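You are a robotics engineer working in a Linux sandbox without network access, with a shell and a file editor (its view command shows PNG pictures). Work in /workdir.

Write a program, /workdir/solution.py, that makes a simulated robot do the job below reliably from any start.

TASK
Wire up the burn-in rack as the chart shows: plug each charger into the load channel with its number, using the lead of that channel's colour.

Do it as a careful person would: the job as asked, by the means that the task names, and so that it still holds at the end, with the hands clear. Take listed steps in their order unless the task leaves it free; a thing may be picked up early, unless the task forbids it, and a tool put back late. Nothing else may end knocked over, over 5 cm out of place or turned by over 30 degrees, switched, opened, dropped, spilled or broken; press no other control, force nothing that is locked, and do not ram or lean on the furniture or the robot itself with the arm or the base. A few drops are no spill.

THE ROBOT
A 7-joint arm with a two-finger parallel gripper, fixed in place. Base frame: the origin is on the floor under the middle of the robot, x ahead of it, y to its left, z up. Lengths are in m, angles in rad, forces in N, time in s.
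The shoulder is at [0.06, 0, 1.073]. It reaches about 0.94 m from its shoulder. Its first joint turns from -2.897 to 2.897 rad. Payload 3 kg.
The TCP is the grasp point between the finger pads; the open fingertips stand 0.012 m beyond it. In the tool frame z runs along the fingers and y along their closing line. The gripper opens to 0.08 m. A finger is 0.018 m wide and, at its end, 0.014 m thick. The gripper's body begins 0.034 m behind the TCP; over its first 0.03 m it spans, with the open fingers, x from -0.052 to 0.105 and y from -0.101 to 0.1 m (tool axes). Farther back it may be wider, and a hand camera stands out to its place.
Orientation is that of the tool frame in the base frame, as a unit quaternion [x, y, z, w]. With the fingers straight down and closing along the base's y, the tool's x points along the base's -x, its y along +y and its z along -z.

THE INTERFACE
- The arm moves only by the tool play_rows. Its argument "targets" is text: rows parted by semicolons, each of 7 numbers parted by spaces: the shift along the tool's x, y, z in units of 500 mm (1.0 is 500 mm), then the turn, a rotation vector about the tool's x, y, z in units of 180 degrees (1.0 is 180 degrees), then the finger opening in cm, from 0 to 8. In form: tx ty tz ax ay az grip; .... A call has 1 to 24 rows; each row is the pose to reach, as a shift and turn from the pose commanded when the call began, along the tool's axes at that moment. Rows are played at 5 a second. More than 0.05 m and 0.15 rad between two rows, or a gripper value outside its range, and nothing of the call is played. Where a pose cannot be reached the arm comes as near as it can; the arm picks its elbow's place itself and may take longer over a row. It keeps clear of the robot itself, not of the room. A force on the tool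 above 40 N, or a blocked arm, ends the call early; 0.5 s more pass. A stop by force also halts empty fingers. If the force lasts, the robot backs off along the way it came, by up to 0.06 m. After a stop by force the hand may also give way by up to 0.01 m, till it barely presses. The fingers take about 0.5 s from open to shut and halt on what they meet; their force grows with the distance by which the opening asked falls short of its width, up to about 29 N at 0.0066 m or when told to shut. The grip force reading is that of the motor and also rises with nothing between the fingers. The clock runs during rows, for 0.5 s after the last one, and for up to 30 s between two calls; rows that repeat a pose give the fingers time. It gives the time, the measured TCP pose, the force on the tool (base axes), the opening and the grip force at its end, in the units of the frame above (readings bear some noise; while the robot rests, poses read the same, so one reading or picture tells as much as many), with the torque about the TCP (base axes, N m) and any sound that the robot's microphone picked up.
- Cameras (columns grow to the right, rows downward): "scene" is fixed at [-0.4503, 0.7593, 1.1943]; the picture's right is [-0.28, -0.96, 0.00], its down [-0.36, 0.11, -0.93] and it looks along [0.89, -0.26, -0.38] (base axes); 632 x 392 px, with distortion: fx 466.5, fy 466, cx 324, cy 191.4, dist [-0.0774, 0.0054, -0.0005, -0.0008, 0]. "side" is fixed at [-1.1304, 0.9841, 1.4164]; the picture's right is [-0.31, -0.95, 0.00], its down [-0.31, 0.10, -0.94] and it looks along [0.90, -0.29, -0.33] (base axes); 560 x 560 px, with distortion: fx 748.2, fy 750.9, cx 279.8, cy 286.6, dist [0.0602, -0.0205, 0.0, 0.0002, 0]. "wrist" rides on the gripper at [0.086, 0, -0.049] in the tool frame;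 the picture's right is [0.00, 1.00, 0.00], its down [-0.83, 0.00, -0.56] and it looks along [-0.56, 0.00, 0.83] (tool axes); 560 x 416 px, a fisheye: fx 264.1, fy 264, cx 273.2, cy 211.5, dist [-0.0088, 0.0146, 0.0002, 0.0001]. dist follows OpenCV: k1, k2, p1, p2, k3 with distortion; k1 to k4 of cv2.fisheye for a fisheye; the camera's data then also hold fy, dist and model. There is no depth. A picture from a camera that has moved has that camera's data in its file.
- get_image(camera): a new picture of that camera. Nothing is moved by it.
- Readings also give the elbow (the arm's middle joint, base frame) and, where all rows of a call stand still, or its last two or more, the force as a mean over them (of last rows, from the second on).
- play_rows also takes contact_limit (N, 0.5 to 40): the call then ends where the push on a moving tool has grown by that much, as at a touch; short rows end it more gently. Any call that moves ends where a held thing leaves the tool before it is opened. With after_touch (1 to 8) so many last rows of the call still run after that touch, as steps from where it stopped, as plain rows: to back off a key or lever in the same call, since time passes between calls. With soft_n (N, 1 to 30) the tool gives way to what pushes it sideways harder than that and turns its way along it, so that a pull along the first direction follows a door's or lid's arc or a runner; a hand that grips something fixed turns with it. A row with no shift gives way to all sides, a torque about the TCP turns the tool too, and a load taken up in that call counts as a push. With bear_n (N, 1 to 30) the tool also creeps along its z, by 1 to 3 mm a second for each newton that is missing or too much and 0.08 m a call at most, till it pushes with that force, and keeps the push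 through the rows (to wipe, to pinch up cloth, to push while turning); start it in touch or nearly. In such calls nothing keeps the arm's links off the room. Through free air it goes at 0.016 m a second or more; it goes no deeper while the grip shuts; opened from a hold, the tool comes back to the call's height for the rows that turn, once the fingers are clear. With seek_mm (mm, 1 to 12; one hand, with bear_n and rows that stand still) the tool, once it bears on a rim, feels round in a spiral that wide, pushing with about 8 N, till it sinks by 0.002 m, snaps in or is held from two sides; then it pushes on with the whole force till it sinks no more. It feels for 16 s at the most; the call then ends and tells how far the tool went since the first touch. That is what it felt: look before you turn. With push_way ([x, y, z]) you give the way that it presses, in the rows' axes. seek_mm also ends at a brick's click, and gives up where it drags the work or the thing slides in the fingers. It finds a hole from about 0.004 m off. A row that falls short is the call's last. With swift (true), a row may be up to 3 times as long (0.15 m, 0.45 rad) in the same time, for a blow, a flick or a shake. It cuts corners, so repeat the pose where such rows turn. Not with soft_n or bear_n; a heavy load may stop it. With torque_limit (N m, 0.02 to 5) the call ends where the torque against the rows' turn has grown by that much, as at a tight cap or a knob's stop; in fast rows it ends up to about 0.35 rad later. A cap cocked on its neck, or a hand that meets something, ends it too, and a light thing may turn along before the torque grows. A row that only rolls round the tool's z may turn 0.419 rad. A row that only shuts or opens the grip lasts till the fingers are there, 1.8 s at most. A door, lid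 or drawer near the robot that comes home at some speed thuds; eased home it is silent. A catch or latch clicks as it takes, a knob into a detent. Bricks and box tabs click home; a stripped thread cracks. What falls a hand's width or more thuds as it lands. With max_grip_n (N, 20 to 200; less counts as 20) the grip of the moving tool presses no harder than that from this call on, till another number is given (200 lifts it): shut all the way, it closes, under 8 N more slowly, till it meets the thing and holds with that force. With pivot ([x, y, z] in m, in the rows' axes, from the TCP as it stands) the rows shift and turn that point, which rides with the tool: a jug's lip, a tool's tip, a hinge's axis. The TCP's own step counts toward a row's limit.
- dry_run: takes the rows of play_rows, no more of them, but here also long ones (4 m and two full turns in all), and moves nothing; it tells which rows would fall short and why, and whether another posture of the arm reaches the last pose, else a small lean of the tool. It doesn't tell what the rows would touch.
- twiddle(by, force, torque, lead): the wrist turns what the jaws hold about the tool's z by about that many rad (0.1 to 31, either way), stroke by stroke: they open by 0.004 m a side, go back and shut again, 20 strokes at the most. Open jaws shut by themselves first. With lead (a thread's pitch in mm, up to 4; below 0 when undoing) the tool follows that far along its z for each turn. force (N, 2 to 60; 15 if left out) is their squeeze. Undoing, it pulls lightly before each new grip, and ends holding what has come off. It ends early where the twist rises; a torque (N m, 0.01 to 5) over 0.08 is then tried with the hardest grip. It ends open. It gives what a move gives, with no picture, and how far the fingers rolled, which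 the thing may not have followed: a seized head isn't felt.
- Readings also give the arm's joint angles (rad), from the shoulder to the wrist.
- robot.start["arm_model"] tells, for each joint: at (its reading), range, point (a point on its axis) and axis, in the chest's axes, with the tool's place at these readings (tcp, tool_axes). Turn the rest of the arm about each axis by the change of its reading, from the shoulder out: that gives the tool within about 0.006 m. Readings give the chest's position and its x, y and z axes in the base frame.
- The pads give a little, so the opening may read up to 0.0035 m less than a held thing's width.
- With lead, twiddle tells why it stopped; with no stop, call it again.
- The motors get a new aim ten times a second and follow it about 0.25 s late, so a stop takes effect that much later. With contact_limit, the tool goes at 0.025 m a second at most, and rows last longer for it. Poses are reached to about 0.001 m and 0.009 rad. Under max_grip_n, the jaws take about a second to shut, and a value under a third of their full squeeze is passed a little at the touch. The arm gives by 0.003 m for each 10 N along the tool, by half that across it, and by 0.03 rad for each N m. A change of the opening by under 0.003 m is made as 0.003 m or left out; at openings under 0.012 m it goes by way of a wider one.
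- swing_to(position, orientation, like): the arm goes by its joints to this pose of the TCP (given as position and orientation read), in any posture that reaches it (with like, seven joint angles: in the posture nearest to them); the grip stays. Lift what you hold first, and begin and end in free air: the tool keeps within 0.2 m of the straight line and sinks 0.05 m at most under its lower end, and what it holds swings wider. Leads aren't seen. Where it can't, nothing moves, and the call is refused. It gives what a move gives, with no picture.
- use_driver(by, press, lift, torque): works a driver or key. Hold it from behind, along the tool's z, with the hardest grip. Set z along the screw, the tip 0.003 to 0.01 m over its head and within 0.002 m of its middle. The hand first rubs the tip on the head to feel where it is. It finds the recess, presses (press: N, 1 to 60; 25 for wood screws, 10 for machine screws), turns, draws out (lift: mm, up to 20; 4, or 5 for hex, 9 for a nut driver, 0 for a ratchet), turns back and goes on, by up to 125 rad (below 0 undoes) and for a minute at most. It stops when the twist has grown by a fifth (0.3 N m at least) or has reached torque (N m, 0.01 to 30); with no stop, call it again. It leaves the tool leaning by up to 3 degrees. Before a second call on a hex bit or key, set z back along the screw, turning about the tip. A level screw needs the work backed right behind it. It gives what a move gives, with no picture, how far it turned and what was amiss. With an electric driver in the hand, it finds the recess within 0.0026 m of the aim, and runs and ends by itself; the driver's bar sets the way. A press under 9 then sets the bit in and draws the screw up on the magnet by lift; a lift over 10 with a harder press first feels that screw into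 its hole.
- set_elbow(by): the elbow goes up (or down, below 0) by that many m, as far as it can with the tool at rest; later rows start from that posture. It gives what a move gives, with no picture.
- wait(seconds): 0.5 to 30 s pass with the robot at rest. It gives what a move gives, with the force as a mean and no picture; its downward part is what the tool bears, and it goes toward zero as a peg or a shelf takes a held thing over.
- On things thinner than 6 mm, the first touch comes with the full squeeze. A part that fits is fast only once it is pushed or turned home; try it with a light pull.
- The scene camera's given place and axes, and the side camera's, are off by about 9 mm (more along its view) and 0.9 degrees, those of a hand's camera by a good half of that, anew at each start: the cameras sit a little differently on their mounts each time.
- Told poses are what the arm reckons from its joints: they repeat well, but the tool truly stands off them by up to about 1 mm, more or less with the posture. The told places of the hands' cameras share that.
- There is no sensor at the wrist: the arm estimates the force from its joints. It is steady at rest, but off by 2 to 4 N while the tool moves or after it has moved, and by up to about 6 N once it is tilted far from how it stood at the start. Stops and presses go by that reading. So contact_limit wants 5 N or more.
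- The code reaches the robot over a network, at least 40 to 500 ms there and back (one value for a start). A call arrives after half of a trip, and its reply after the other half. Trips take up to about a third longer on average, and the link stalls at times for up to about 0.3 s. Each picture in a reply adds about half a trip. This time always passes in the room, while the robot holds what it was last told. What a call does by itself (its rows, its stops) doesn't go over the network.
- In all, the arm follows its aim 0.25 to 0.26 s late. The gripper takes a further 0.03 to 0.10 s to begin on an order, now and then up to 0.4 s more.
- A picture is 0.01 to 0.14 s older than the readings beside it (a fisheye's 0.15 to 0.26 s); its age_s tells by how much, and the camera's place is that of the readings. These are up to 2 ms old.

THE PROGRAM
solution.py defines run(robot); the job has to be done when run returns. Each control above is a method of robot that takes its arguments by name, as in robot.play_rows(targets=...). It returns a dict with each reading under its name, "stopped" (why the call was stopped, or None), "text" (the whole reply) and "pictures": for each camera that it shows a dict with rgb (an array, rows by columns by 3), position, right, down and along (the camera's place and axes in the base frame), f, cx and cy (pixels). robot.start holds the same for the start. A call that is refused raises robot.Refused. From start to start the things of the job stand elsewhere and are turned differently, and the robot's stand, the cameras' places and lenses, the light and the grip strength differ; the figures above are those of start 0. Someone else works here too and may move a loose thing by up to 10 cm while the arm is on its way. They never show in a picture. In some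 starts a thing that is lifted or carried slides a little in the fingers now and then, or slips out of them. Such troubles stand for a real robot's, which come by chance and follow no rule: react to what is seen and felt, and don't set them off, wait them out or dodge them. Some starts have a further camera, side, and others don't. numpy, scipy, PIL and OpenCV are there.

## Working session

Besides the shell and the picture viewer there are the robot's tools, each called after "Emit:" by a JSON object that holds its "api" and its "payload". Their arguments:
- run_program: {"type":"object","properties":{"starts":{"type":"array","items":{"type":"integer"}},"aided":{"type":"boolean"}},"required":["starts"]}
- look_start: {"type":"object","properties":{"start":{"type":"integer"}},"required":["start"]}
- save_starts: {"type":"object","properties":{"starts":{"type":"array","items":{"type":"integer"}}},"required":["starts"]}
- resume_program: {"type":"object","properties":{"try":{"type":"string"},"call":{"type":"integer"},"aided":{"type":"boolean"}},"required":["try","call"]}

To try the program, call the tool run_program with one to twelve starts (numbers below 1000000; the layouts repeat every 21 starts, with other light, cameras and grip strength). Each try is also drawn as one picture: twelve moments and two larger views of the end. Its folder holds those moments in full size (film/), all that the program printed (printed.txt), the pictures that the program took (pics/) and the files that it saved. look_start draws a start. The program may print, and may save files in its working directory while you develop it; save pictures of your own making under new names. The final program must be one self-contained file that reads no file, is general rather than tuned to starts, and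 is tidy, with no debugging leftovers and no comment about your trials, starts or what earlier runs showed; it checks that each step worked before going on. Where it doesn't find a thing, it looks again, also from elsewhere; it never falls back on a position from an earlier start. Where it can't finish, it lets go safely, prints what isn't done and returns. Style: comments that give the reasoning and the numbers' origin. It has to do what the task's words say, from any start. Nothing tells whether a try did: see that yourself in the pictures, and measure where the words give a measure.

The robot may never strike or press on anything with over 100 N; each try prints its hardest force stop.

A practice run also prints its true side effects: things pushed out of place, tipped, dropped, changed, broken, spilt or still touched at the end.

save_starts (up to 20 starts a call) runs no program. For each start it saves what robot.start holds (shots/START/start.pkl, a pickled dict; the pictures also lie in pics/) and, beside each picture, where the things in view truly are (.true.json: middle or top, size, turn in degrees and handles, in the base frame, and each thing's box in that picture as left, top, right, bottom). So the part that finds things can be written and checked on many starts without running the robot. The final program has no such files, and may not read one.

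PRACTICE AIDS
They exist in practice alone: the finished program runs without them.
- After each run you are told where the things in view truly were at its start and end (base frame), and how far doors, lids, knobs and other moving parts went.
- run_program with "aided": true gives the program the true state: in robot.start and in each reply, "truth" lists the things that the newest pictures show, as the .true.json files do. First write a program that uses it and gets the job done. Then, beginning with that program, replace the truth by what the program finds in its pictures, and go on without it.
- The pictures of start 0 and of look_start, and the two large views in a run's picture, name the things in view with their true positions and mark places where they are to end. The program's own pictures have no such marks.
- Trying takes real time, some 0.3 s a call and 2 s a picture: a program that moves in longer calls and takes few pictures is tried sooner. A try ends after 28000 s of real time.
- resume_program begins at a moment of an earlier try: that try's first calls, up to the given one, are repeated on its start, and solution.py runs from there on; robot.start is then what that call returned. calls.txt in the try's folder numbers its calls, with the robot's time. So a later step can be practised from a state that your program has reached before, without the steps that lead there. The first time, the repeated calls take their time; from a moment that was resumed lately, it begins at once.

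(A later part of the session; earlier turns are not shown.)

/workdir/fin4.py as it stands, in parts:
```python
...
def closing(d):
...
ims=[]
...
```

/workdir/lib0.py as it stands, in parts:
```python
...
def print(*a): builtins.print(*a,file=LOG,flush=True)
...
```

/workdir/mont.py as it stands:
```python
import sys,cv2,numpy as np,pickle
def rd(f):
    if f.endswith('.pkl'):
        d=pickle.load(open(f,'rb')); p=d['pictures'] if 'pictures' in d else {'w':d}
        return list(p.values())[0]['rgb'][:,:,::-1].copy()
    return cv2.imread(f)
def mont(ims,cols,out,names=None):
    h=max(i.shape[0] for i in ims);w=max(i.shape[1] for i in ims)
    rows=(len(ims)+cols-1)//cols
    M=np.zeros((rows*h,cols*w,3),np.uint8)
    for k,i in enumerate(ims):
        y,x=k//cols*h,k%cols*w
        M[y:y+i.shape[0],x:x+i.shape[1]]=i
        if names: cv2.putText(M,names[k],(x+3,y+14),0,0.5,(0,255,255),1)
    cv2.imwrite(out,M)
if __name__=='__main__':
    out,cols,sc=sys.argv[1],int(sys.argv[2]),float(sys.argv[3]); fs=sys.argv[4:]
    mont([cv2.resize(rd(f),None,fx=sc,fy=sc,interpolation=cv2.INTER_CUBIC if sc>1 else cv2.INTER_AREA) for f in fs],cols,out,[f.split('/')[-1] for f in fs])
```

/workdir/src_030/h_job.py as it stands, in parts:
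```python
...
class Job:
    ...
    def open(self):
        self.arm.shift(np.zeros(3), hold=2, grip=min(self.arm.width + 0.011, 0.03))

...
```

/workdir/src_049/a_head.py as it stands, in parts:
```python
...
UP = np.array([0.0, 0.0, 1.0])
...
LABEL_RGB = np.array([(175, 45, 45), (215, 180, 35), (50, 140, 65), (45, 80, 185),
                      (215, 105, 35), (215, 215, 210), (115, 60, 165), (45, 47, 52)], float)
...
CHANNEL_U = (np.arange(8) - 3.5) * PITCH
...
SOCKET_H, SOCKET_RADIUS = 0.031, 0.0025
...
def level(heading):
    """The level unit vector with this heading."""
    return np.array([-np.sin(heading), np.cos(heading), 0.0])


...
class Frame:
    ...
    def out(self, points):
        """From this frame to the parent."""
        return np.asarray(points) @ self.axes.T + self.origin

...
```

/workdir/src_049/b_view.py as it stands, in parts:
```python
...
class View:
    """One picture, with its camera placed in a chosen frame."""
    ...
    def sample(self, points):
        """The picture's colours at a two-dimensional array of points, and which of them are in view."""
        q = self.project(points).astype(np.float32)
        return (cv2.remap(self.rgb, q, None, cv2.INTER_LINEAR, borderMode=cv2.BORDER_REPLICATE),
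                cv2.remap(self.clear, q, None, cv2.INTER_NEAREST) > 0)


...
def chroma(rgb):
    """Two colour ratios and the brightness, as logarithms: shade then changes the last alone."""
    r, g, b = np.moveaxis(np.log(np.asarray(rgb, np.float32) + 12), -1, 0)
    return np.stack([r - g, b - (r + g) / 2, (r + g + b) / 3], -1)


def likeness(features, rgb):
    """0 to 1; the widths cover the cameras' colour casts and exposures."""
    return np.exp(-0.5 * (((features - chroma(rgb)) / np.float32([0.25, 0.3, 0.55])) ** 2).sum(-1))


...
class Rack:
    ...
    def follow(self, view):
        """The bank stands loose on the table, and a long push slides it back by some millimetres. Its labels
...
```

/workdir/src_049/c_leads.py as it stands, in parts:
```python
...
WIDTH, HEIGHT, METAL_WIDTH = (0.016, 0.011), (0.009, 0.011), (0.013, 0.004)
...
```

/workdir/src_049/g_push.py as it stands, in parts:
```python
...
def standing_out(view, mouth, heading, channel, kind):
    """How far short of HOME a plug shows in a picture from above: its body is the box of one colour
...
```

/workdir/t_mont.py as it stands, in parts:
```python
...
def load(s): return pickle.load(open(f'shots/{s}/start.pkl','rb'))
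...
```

View /workdir/v/a.png

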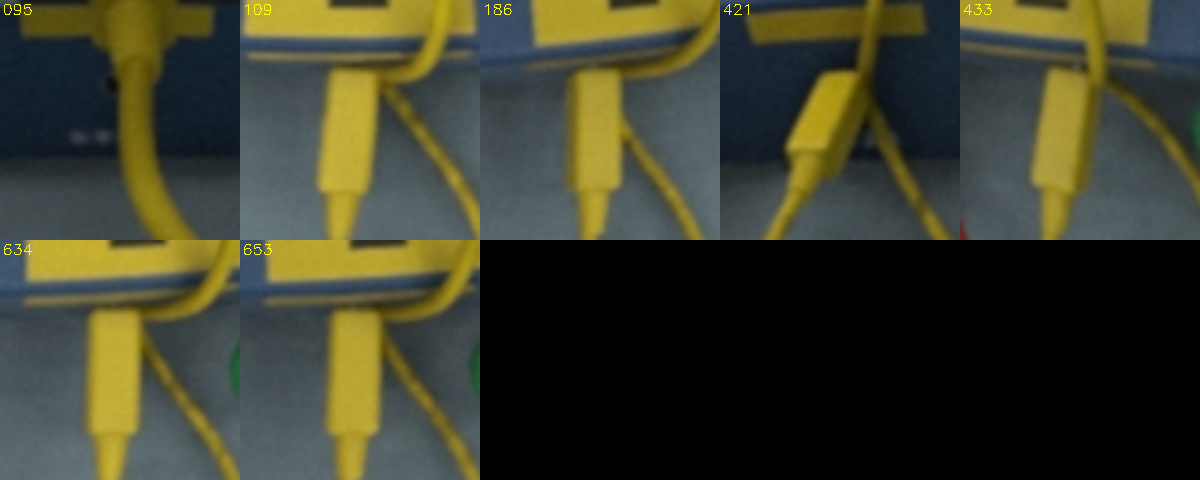

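```bash
cd /workdir && cat > t62.py <<'E'
src=open('fin4.py').read().split('ims=[]')[0]; exec(src)
from multiprocessing import Pool
def one(d):
    V,r=closing(d); out=[]
    if not V: return out
    for i,v in enumerate(V):
        r.follow(v)
        for k in (2*i,2*i+1): out.append((d[5:],k,v,r.bank.out((CHANNEL_U[k],0,SOCKET_H)),r.bank.yaw-np.pi/2))
    return out
if __name__=='__main__':
    D=sorted(glob.glob('runs/04[789]_start*')+glob.glob('runs/053_start*')+glob.glob('runs/039_start1*'))
    with Pool(4) as p: A=sum(p.map(one,D),[])
    pickle.dump([(d,k,v.picture,v.at,v.axes,m,h) for d,k,v,m,h in A],open('barrels.pkl','wb')); print(len(A))
E
nproc; OMP_NUM_THREADS=1 timeout 560 python3 t62.py
cat > t63.py <<'E'
exec(open('dev.py').read())
def matchmap(view, mouth, heading, channel, kind):
    cell, way = 0.0005, level(heading)
    across, along = np.meshgrid(np.arange(-26, 27) * cell, np.arange(-109.5, 10) * cell)
    top = mouth + UP * HEIGHT[kind] / 2
    rgb=view.sample(top + along[..., None] * way + across[..., None] * np.cross(way, UP))[0]; features = chroma(rgb)
    lane, middle = abs(across) < WIDTH[kind] / 2 - 0.001, abs(along + 0.018) < 0.009
    core = features[lane & middle]
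    own = np.median(core[np.argsort(-likeness(core, LABEL_RGB[channel]))[:len(core) // 3]], 0)
    spread = np.array([0.12, 0.12, 0.25]) + np.array([0.25, 0.25, 0.4]) * np.linalg.norm(own[:2])
    return np.exp(-0.5 * (((features - own) / spread) ** 2).sum(-1)),across,along,rgb
def skew(match,across,along):
    rows=abs(along[:,0]+0.015)<0.012
    def sharp(t):
        m=np.array([np.interp(across[0]+t*(a+0.015),across[0],row) for a,row in zip(along[rows,0],match[rows])]).mean(0)
        return (np.diff(cv2.GaussianBlur(m[None],(0,0),1)[0])**2).sum()
    return max(np.arange(-0.15,0.151,0.01),key=sharp)
R=[]
for d,k,p,at,ax,m,h in pickle.load(open('barrels.pkl','rb')):
    v=View(p,0.08); v.at,v.axes=at,ax; M=matchmap(v,m,h,k,1); R.append((skew(*M[:3]),d,k,M[3],standing_out(v,m,h,k,1)))
S=np.array([r[0] for r in R]); print(len(S),np.histogram(abs(S),np.arange(-0.005,0.16,0.01))[0])
R.sort(key=lambda r:-abs(r[0])); ims=[]
for s,d,k,rgb,g in R[:20]:
    im=cv2.resize(rgb[::-1,:,::-1].copy(),None,fx=2.4,fy=2); cv2.putText(im,'%s %d'%(d.replace('_start',' '),k),(1,212),0,.4,(255,255,255),1); cv2.putText(im,'%.2f g%.1f'%(s,g*1000),(1,230),0,.45,(255,255,255),1); ims.append(im)
mont(ims,10,'v/a.png')
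E
python3 t63.py
```

```text
2
456
456 [434   0   0   0   7   9   2   2   1   0   0   0   0   0   0   1]
```

View /workdir/v/a.png

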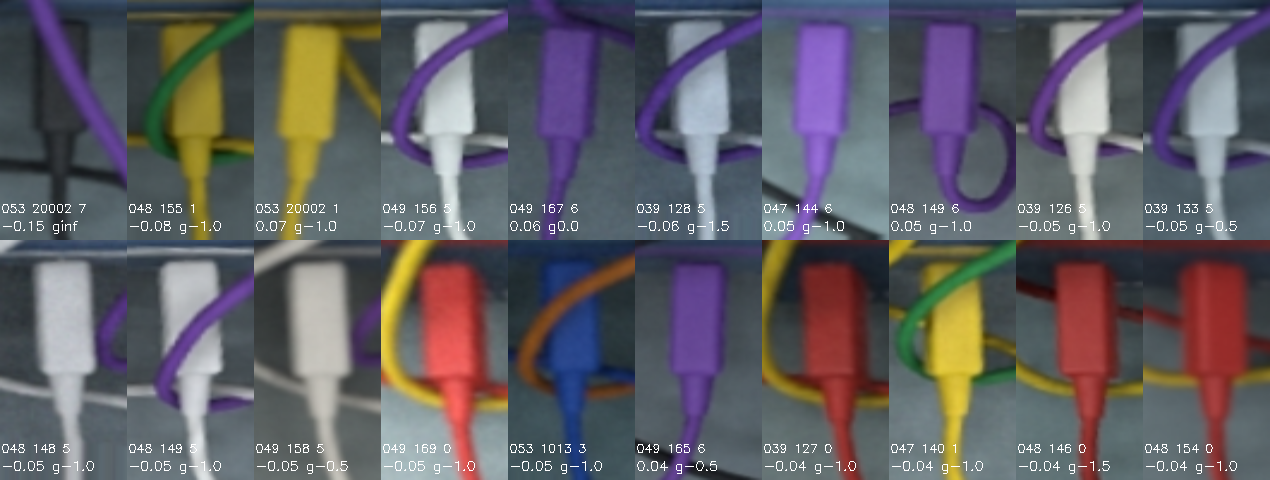

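```bash
cd /workdir && cmp solution.py solution_049.py && echo same && wc -l solution.py && python3 -m py_compile solution.py && sed -n 1,90p solution.py && grep -n -i "chart" solution.py; grep -n -E "open\(|truth|pickle|imwrite|\.save\(" solution.py
```

```text
same
1599 solution.py
"""Wire the burn-in rack: for each channel, its lead's flat plug goes into the charger and its barrel
plug into the load bank.

The hand camera first measures the rack, and with it its own mount. Then, lead by lead, the table is
scanned, the flat plug is gripped and plugged in, and the barrel plug is picked up where that leaves it.
A plug counts as home when it has been heard to snap; at the end each one is looked at as well. A step
that fails is let go of, and the next one is planned from a new scan.

Planning is done in the bank's frame: the origin is on the table under the middle of the bank's front
face, u runs to the right (channel 1 to 8), n into the rack and h up. A heading is measured from n,
anticlockwise. Lengths are in m, angles in rad.
"""
import contextlib
import itertools
import re

import cv2
import numpy as np
from scipy.optimize import least_squares
from scipy.spatial.transform import Rotation

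UP = np.array([0.0, 0.0, 1.0])
AHEAD = np.array([0.0, 1.0, 0.0])

# The chart's colours, channel 1 first, and how the bank's labels and its navy case look to the cameras.
COLOURS = ("red", "yellow", "green", "blue", "orange", "white", "purple", "black")
LABEL_RGB = np.array([(175, 45, 45), (215, 180, 35), (50, 140, 65), (45, 80, 185),
                      (215, 105, 35), (215, 215, 210), (115, 60, 165), (45, 47, 52)], float)
BANK_RGB = np.array((55.0, 80.0, 115.0))

# The rack's dimensions, triangulated from hand-camera pictures. The table's height and the chargers'
# place behind the bank only start the search: the survey measures both.
TABLE_Z = 0.74
PITCH = 0.062
CHANNEL_U = (np.arange(8) - 3.5) * PITCH
BANK_HALF, BANK_DEPTH, BANK_TOP = 0.252, 0.07, 0.06
LABEL_HALF, LABEL_N, STRIP_H = 0.0223, (0.0026, 0.0326), (0.046, 0.055)
SOCKET_H, SOCKET_RADIUS = 0.031, 0.0025
PORT_N, PORT_H, PORT_HALF = 0.1057, 0.1112, (0.0067, 0.0027)
# The bank and the chargers as boxes (low and high corner), with room for the play between the two.
FIXTURES = np.array([[(-BANK_HALF, 0, 0), (BANK_HALF, BANK_DEPTH, BANK_TOP)], [(-0.3, 0.085, 0), (0.3, 0.35, 0.13)]])


class Trouble(Exception):
    """A step didn't work; the caller lets go and looks again."""


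def wrap(angle):
    """The same angle between -pi and pi."""
    return (angle + np.pi) % (2 * np.pi) - np.pi


def level(heading):
    """The level unit vector with this heading."""
    return np.array([-np.sin(heading), np.cos(heading), 0.0])


def tool_axes(heading, tilt=0.0):
    """The tool's axes (columns) for a plug with this heading. The camera is then over the cord, and a
    positive tilt points the fingers forward, which brings the wrist nearer to the shoulder."""
    ahead = level(heading)
    down = np.array([-ahead, np.cross(UP, ahead), -UP]).T
    return down @ Rotation.from_rotvec([0, -tilt, 0]).as_matrix()


class Frame:
    """A level frame whose second axis has the given yaw in the parent frame."""

    def __init__(self, x, y, z, yaw):
        self.origin, self.yaw = np.array([x, y, z], float), yaw
        s, c = np.sin(yaw), np.cos(yaw)
        self.axes = np.array([[s, c, 0], [-c, s, 0], [0, 0, 1]])

    def out(self, points):
        """From this frame to the parent."""
        return np.asarray(points) @ self.axes.T + self.origin

    def into(self, points):
        """From the parent to this frame."""
        return (np.asarray(points) - self.origin) @ self.axes


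BASE = Frame(0, 0, 0, np.pi / 2)


def box_corners(low, high):
    return np.array(list(itertools.product(*zip(low, high))), float)


# ---------------------------------------------------------------- pictures
25:# The chart's colours, channel 1 first, and how the bank's labels and its navy case look to the cameras.
876:# The upright of the rack with the chart on it.
```

```bash
cd /workdir && for d in runs/049_start* runs/053_start*; do echo "== $d"; cat $d/printed.txt | head -20; done 2>/dev/null | head -200
```

```text
== runs/049_start156
Channel 4: the blue barrel plug snapped in, but the picture doesn't confirm it.
== runs/049_start157
A step with the green lead failed: its barrel plug can't be gripped.
A step with the green lead failed: its barrel plug can't be gripped.
A step with the purple lead failed: its barrel plug can't be gripped.
A step with the purple lead failed: its barrel plug can't be gripped.
A step with the purple lead failed: its barrel plug can't be gripped.
A step with the black lead failed: there is no room to grip its lead.
A step with the black lead failed: the fingers shut to 0.0000 m.
A step with the black lead failed: its flat plug isn't in sight.
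A step with the black lead failed: its barrel plug didn't go in.
== runs/049_start158
A step with the black lead failed: there is no room to grip its lead.
A step with the black lead failed: there is no room to grip its lead.
== runs/049_start159
A step with the green lead failed: the fingers didn't get down.
A step with the green lead failed: the fingers didn't get down.
== runs/049_start161
== runs/049_start162
== runs/049_start164
A step with the white lead failed: its flat plug can't be gripped.
A step with the purple lead failed: the fingers shut to 0.0160 m.
A step with the purple lead failed: its flat plug can't be gripped.
A step with the purple lead failed: it slipped out of the fingers.
A step with the black lead failed: its barrel plug can't be gripped.
A step with the black lead failed: its barrel plug can't be gripped.
== runs/049_start165
A step with the purple lead failed: its barrel plug didn't go in.
A step with the white lead failed: the fingers didn't get down.
== runs/049_start166
== runs/049_start167
== runs/049_start169
== runs/049_start171
A step with the white lead failed: its barrel plug didn't go in.
A step with the white lead failed: its barrel plug can't be gripped.
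A step with the black lead failed: its flat plug isn't in sight.
A step with the black lead failed: its flat plug isn't in sight.
A step with the black lead failed: the fingers didn't get down.
A step with the black lead failed: the fingers shut to 0.0000 m.
A step with the black lead failed: its flat plug isn't in sight.
A step with the black lead failed: the fingers shut to 0.0000 m.
== runs/053_start1001
A step with the green lead failed: its flat plug didn't go in.
== runs/053_start1002
== runs/053_start1003
Channel 4: the blue barrel plug snapped in, but the picture doesn't confirm it.
== runs/053_start1005
A step with the black lead failed: its barrel plug can't be gripped.
== runs/053_start1013
A step with the blue lead failed: its barrel plug didn't go in.
== runs/053_start1019
A step with the black lead failed: there is no room to grip its lead.
A step with the black lead failed: there is no room to grip its lead.
== runs/053_start20002
A step with the purple lead failed: its barrel plug can't be gripped.
A step with the purple lead failed: its barrel plug can't be gripped.
A step with the purple lead failed: the fingers didn't get down.
Channel 8: the black barrel plug snapped in, but the picture doesn't confirm it.
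== runs/053_start20009
A step with the yellow lead failed: it slipped out of the fingers.
A step with the white lead failed: there is no room to grip its lead.
A step with the white lead failed: there is no room to grip its lead.
A step with the white lead failed: the fingers didn't get down.
A step with the white lead failed: there is no room to grip its lead.
A step with the white lead failed: the fingers didn't get down.
A step with the white lead failed: the fingers didn't get down.
A step with the white lead failed: the fingers didn't get down.
A step with the white lead failed: the fingers didn't get down.
== runs/053_start20014
A step with the yellow lead failed: the fingers shut to 0.0000 m.
A step with the yellow lead failed: the fingers shut to 0.0000 m.
== runs/053_start20015
A step with the white lead failed: its barrel plug didn't go in.
== runs/053_start700007
== runs/053_start700014
A step with the white lead failed: its barrel plug didn't go in.
```

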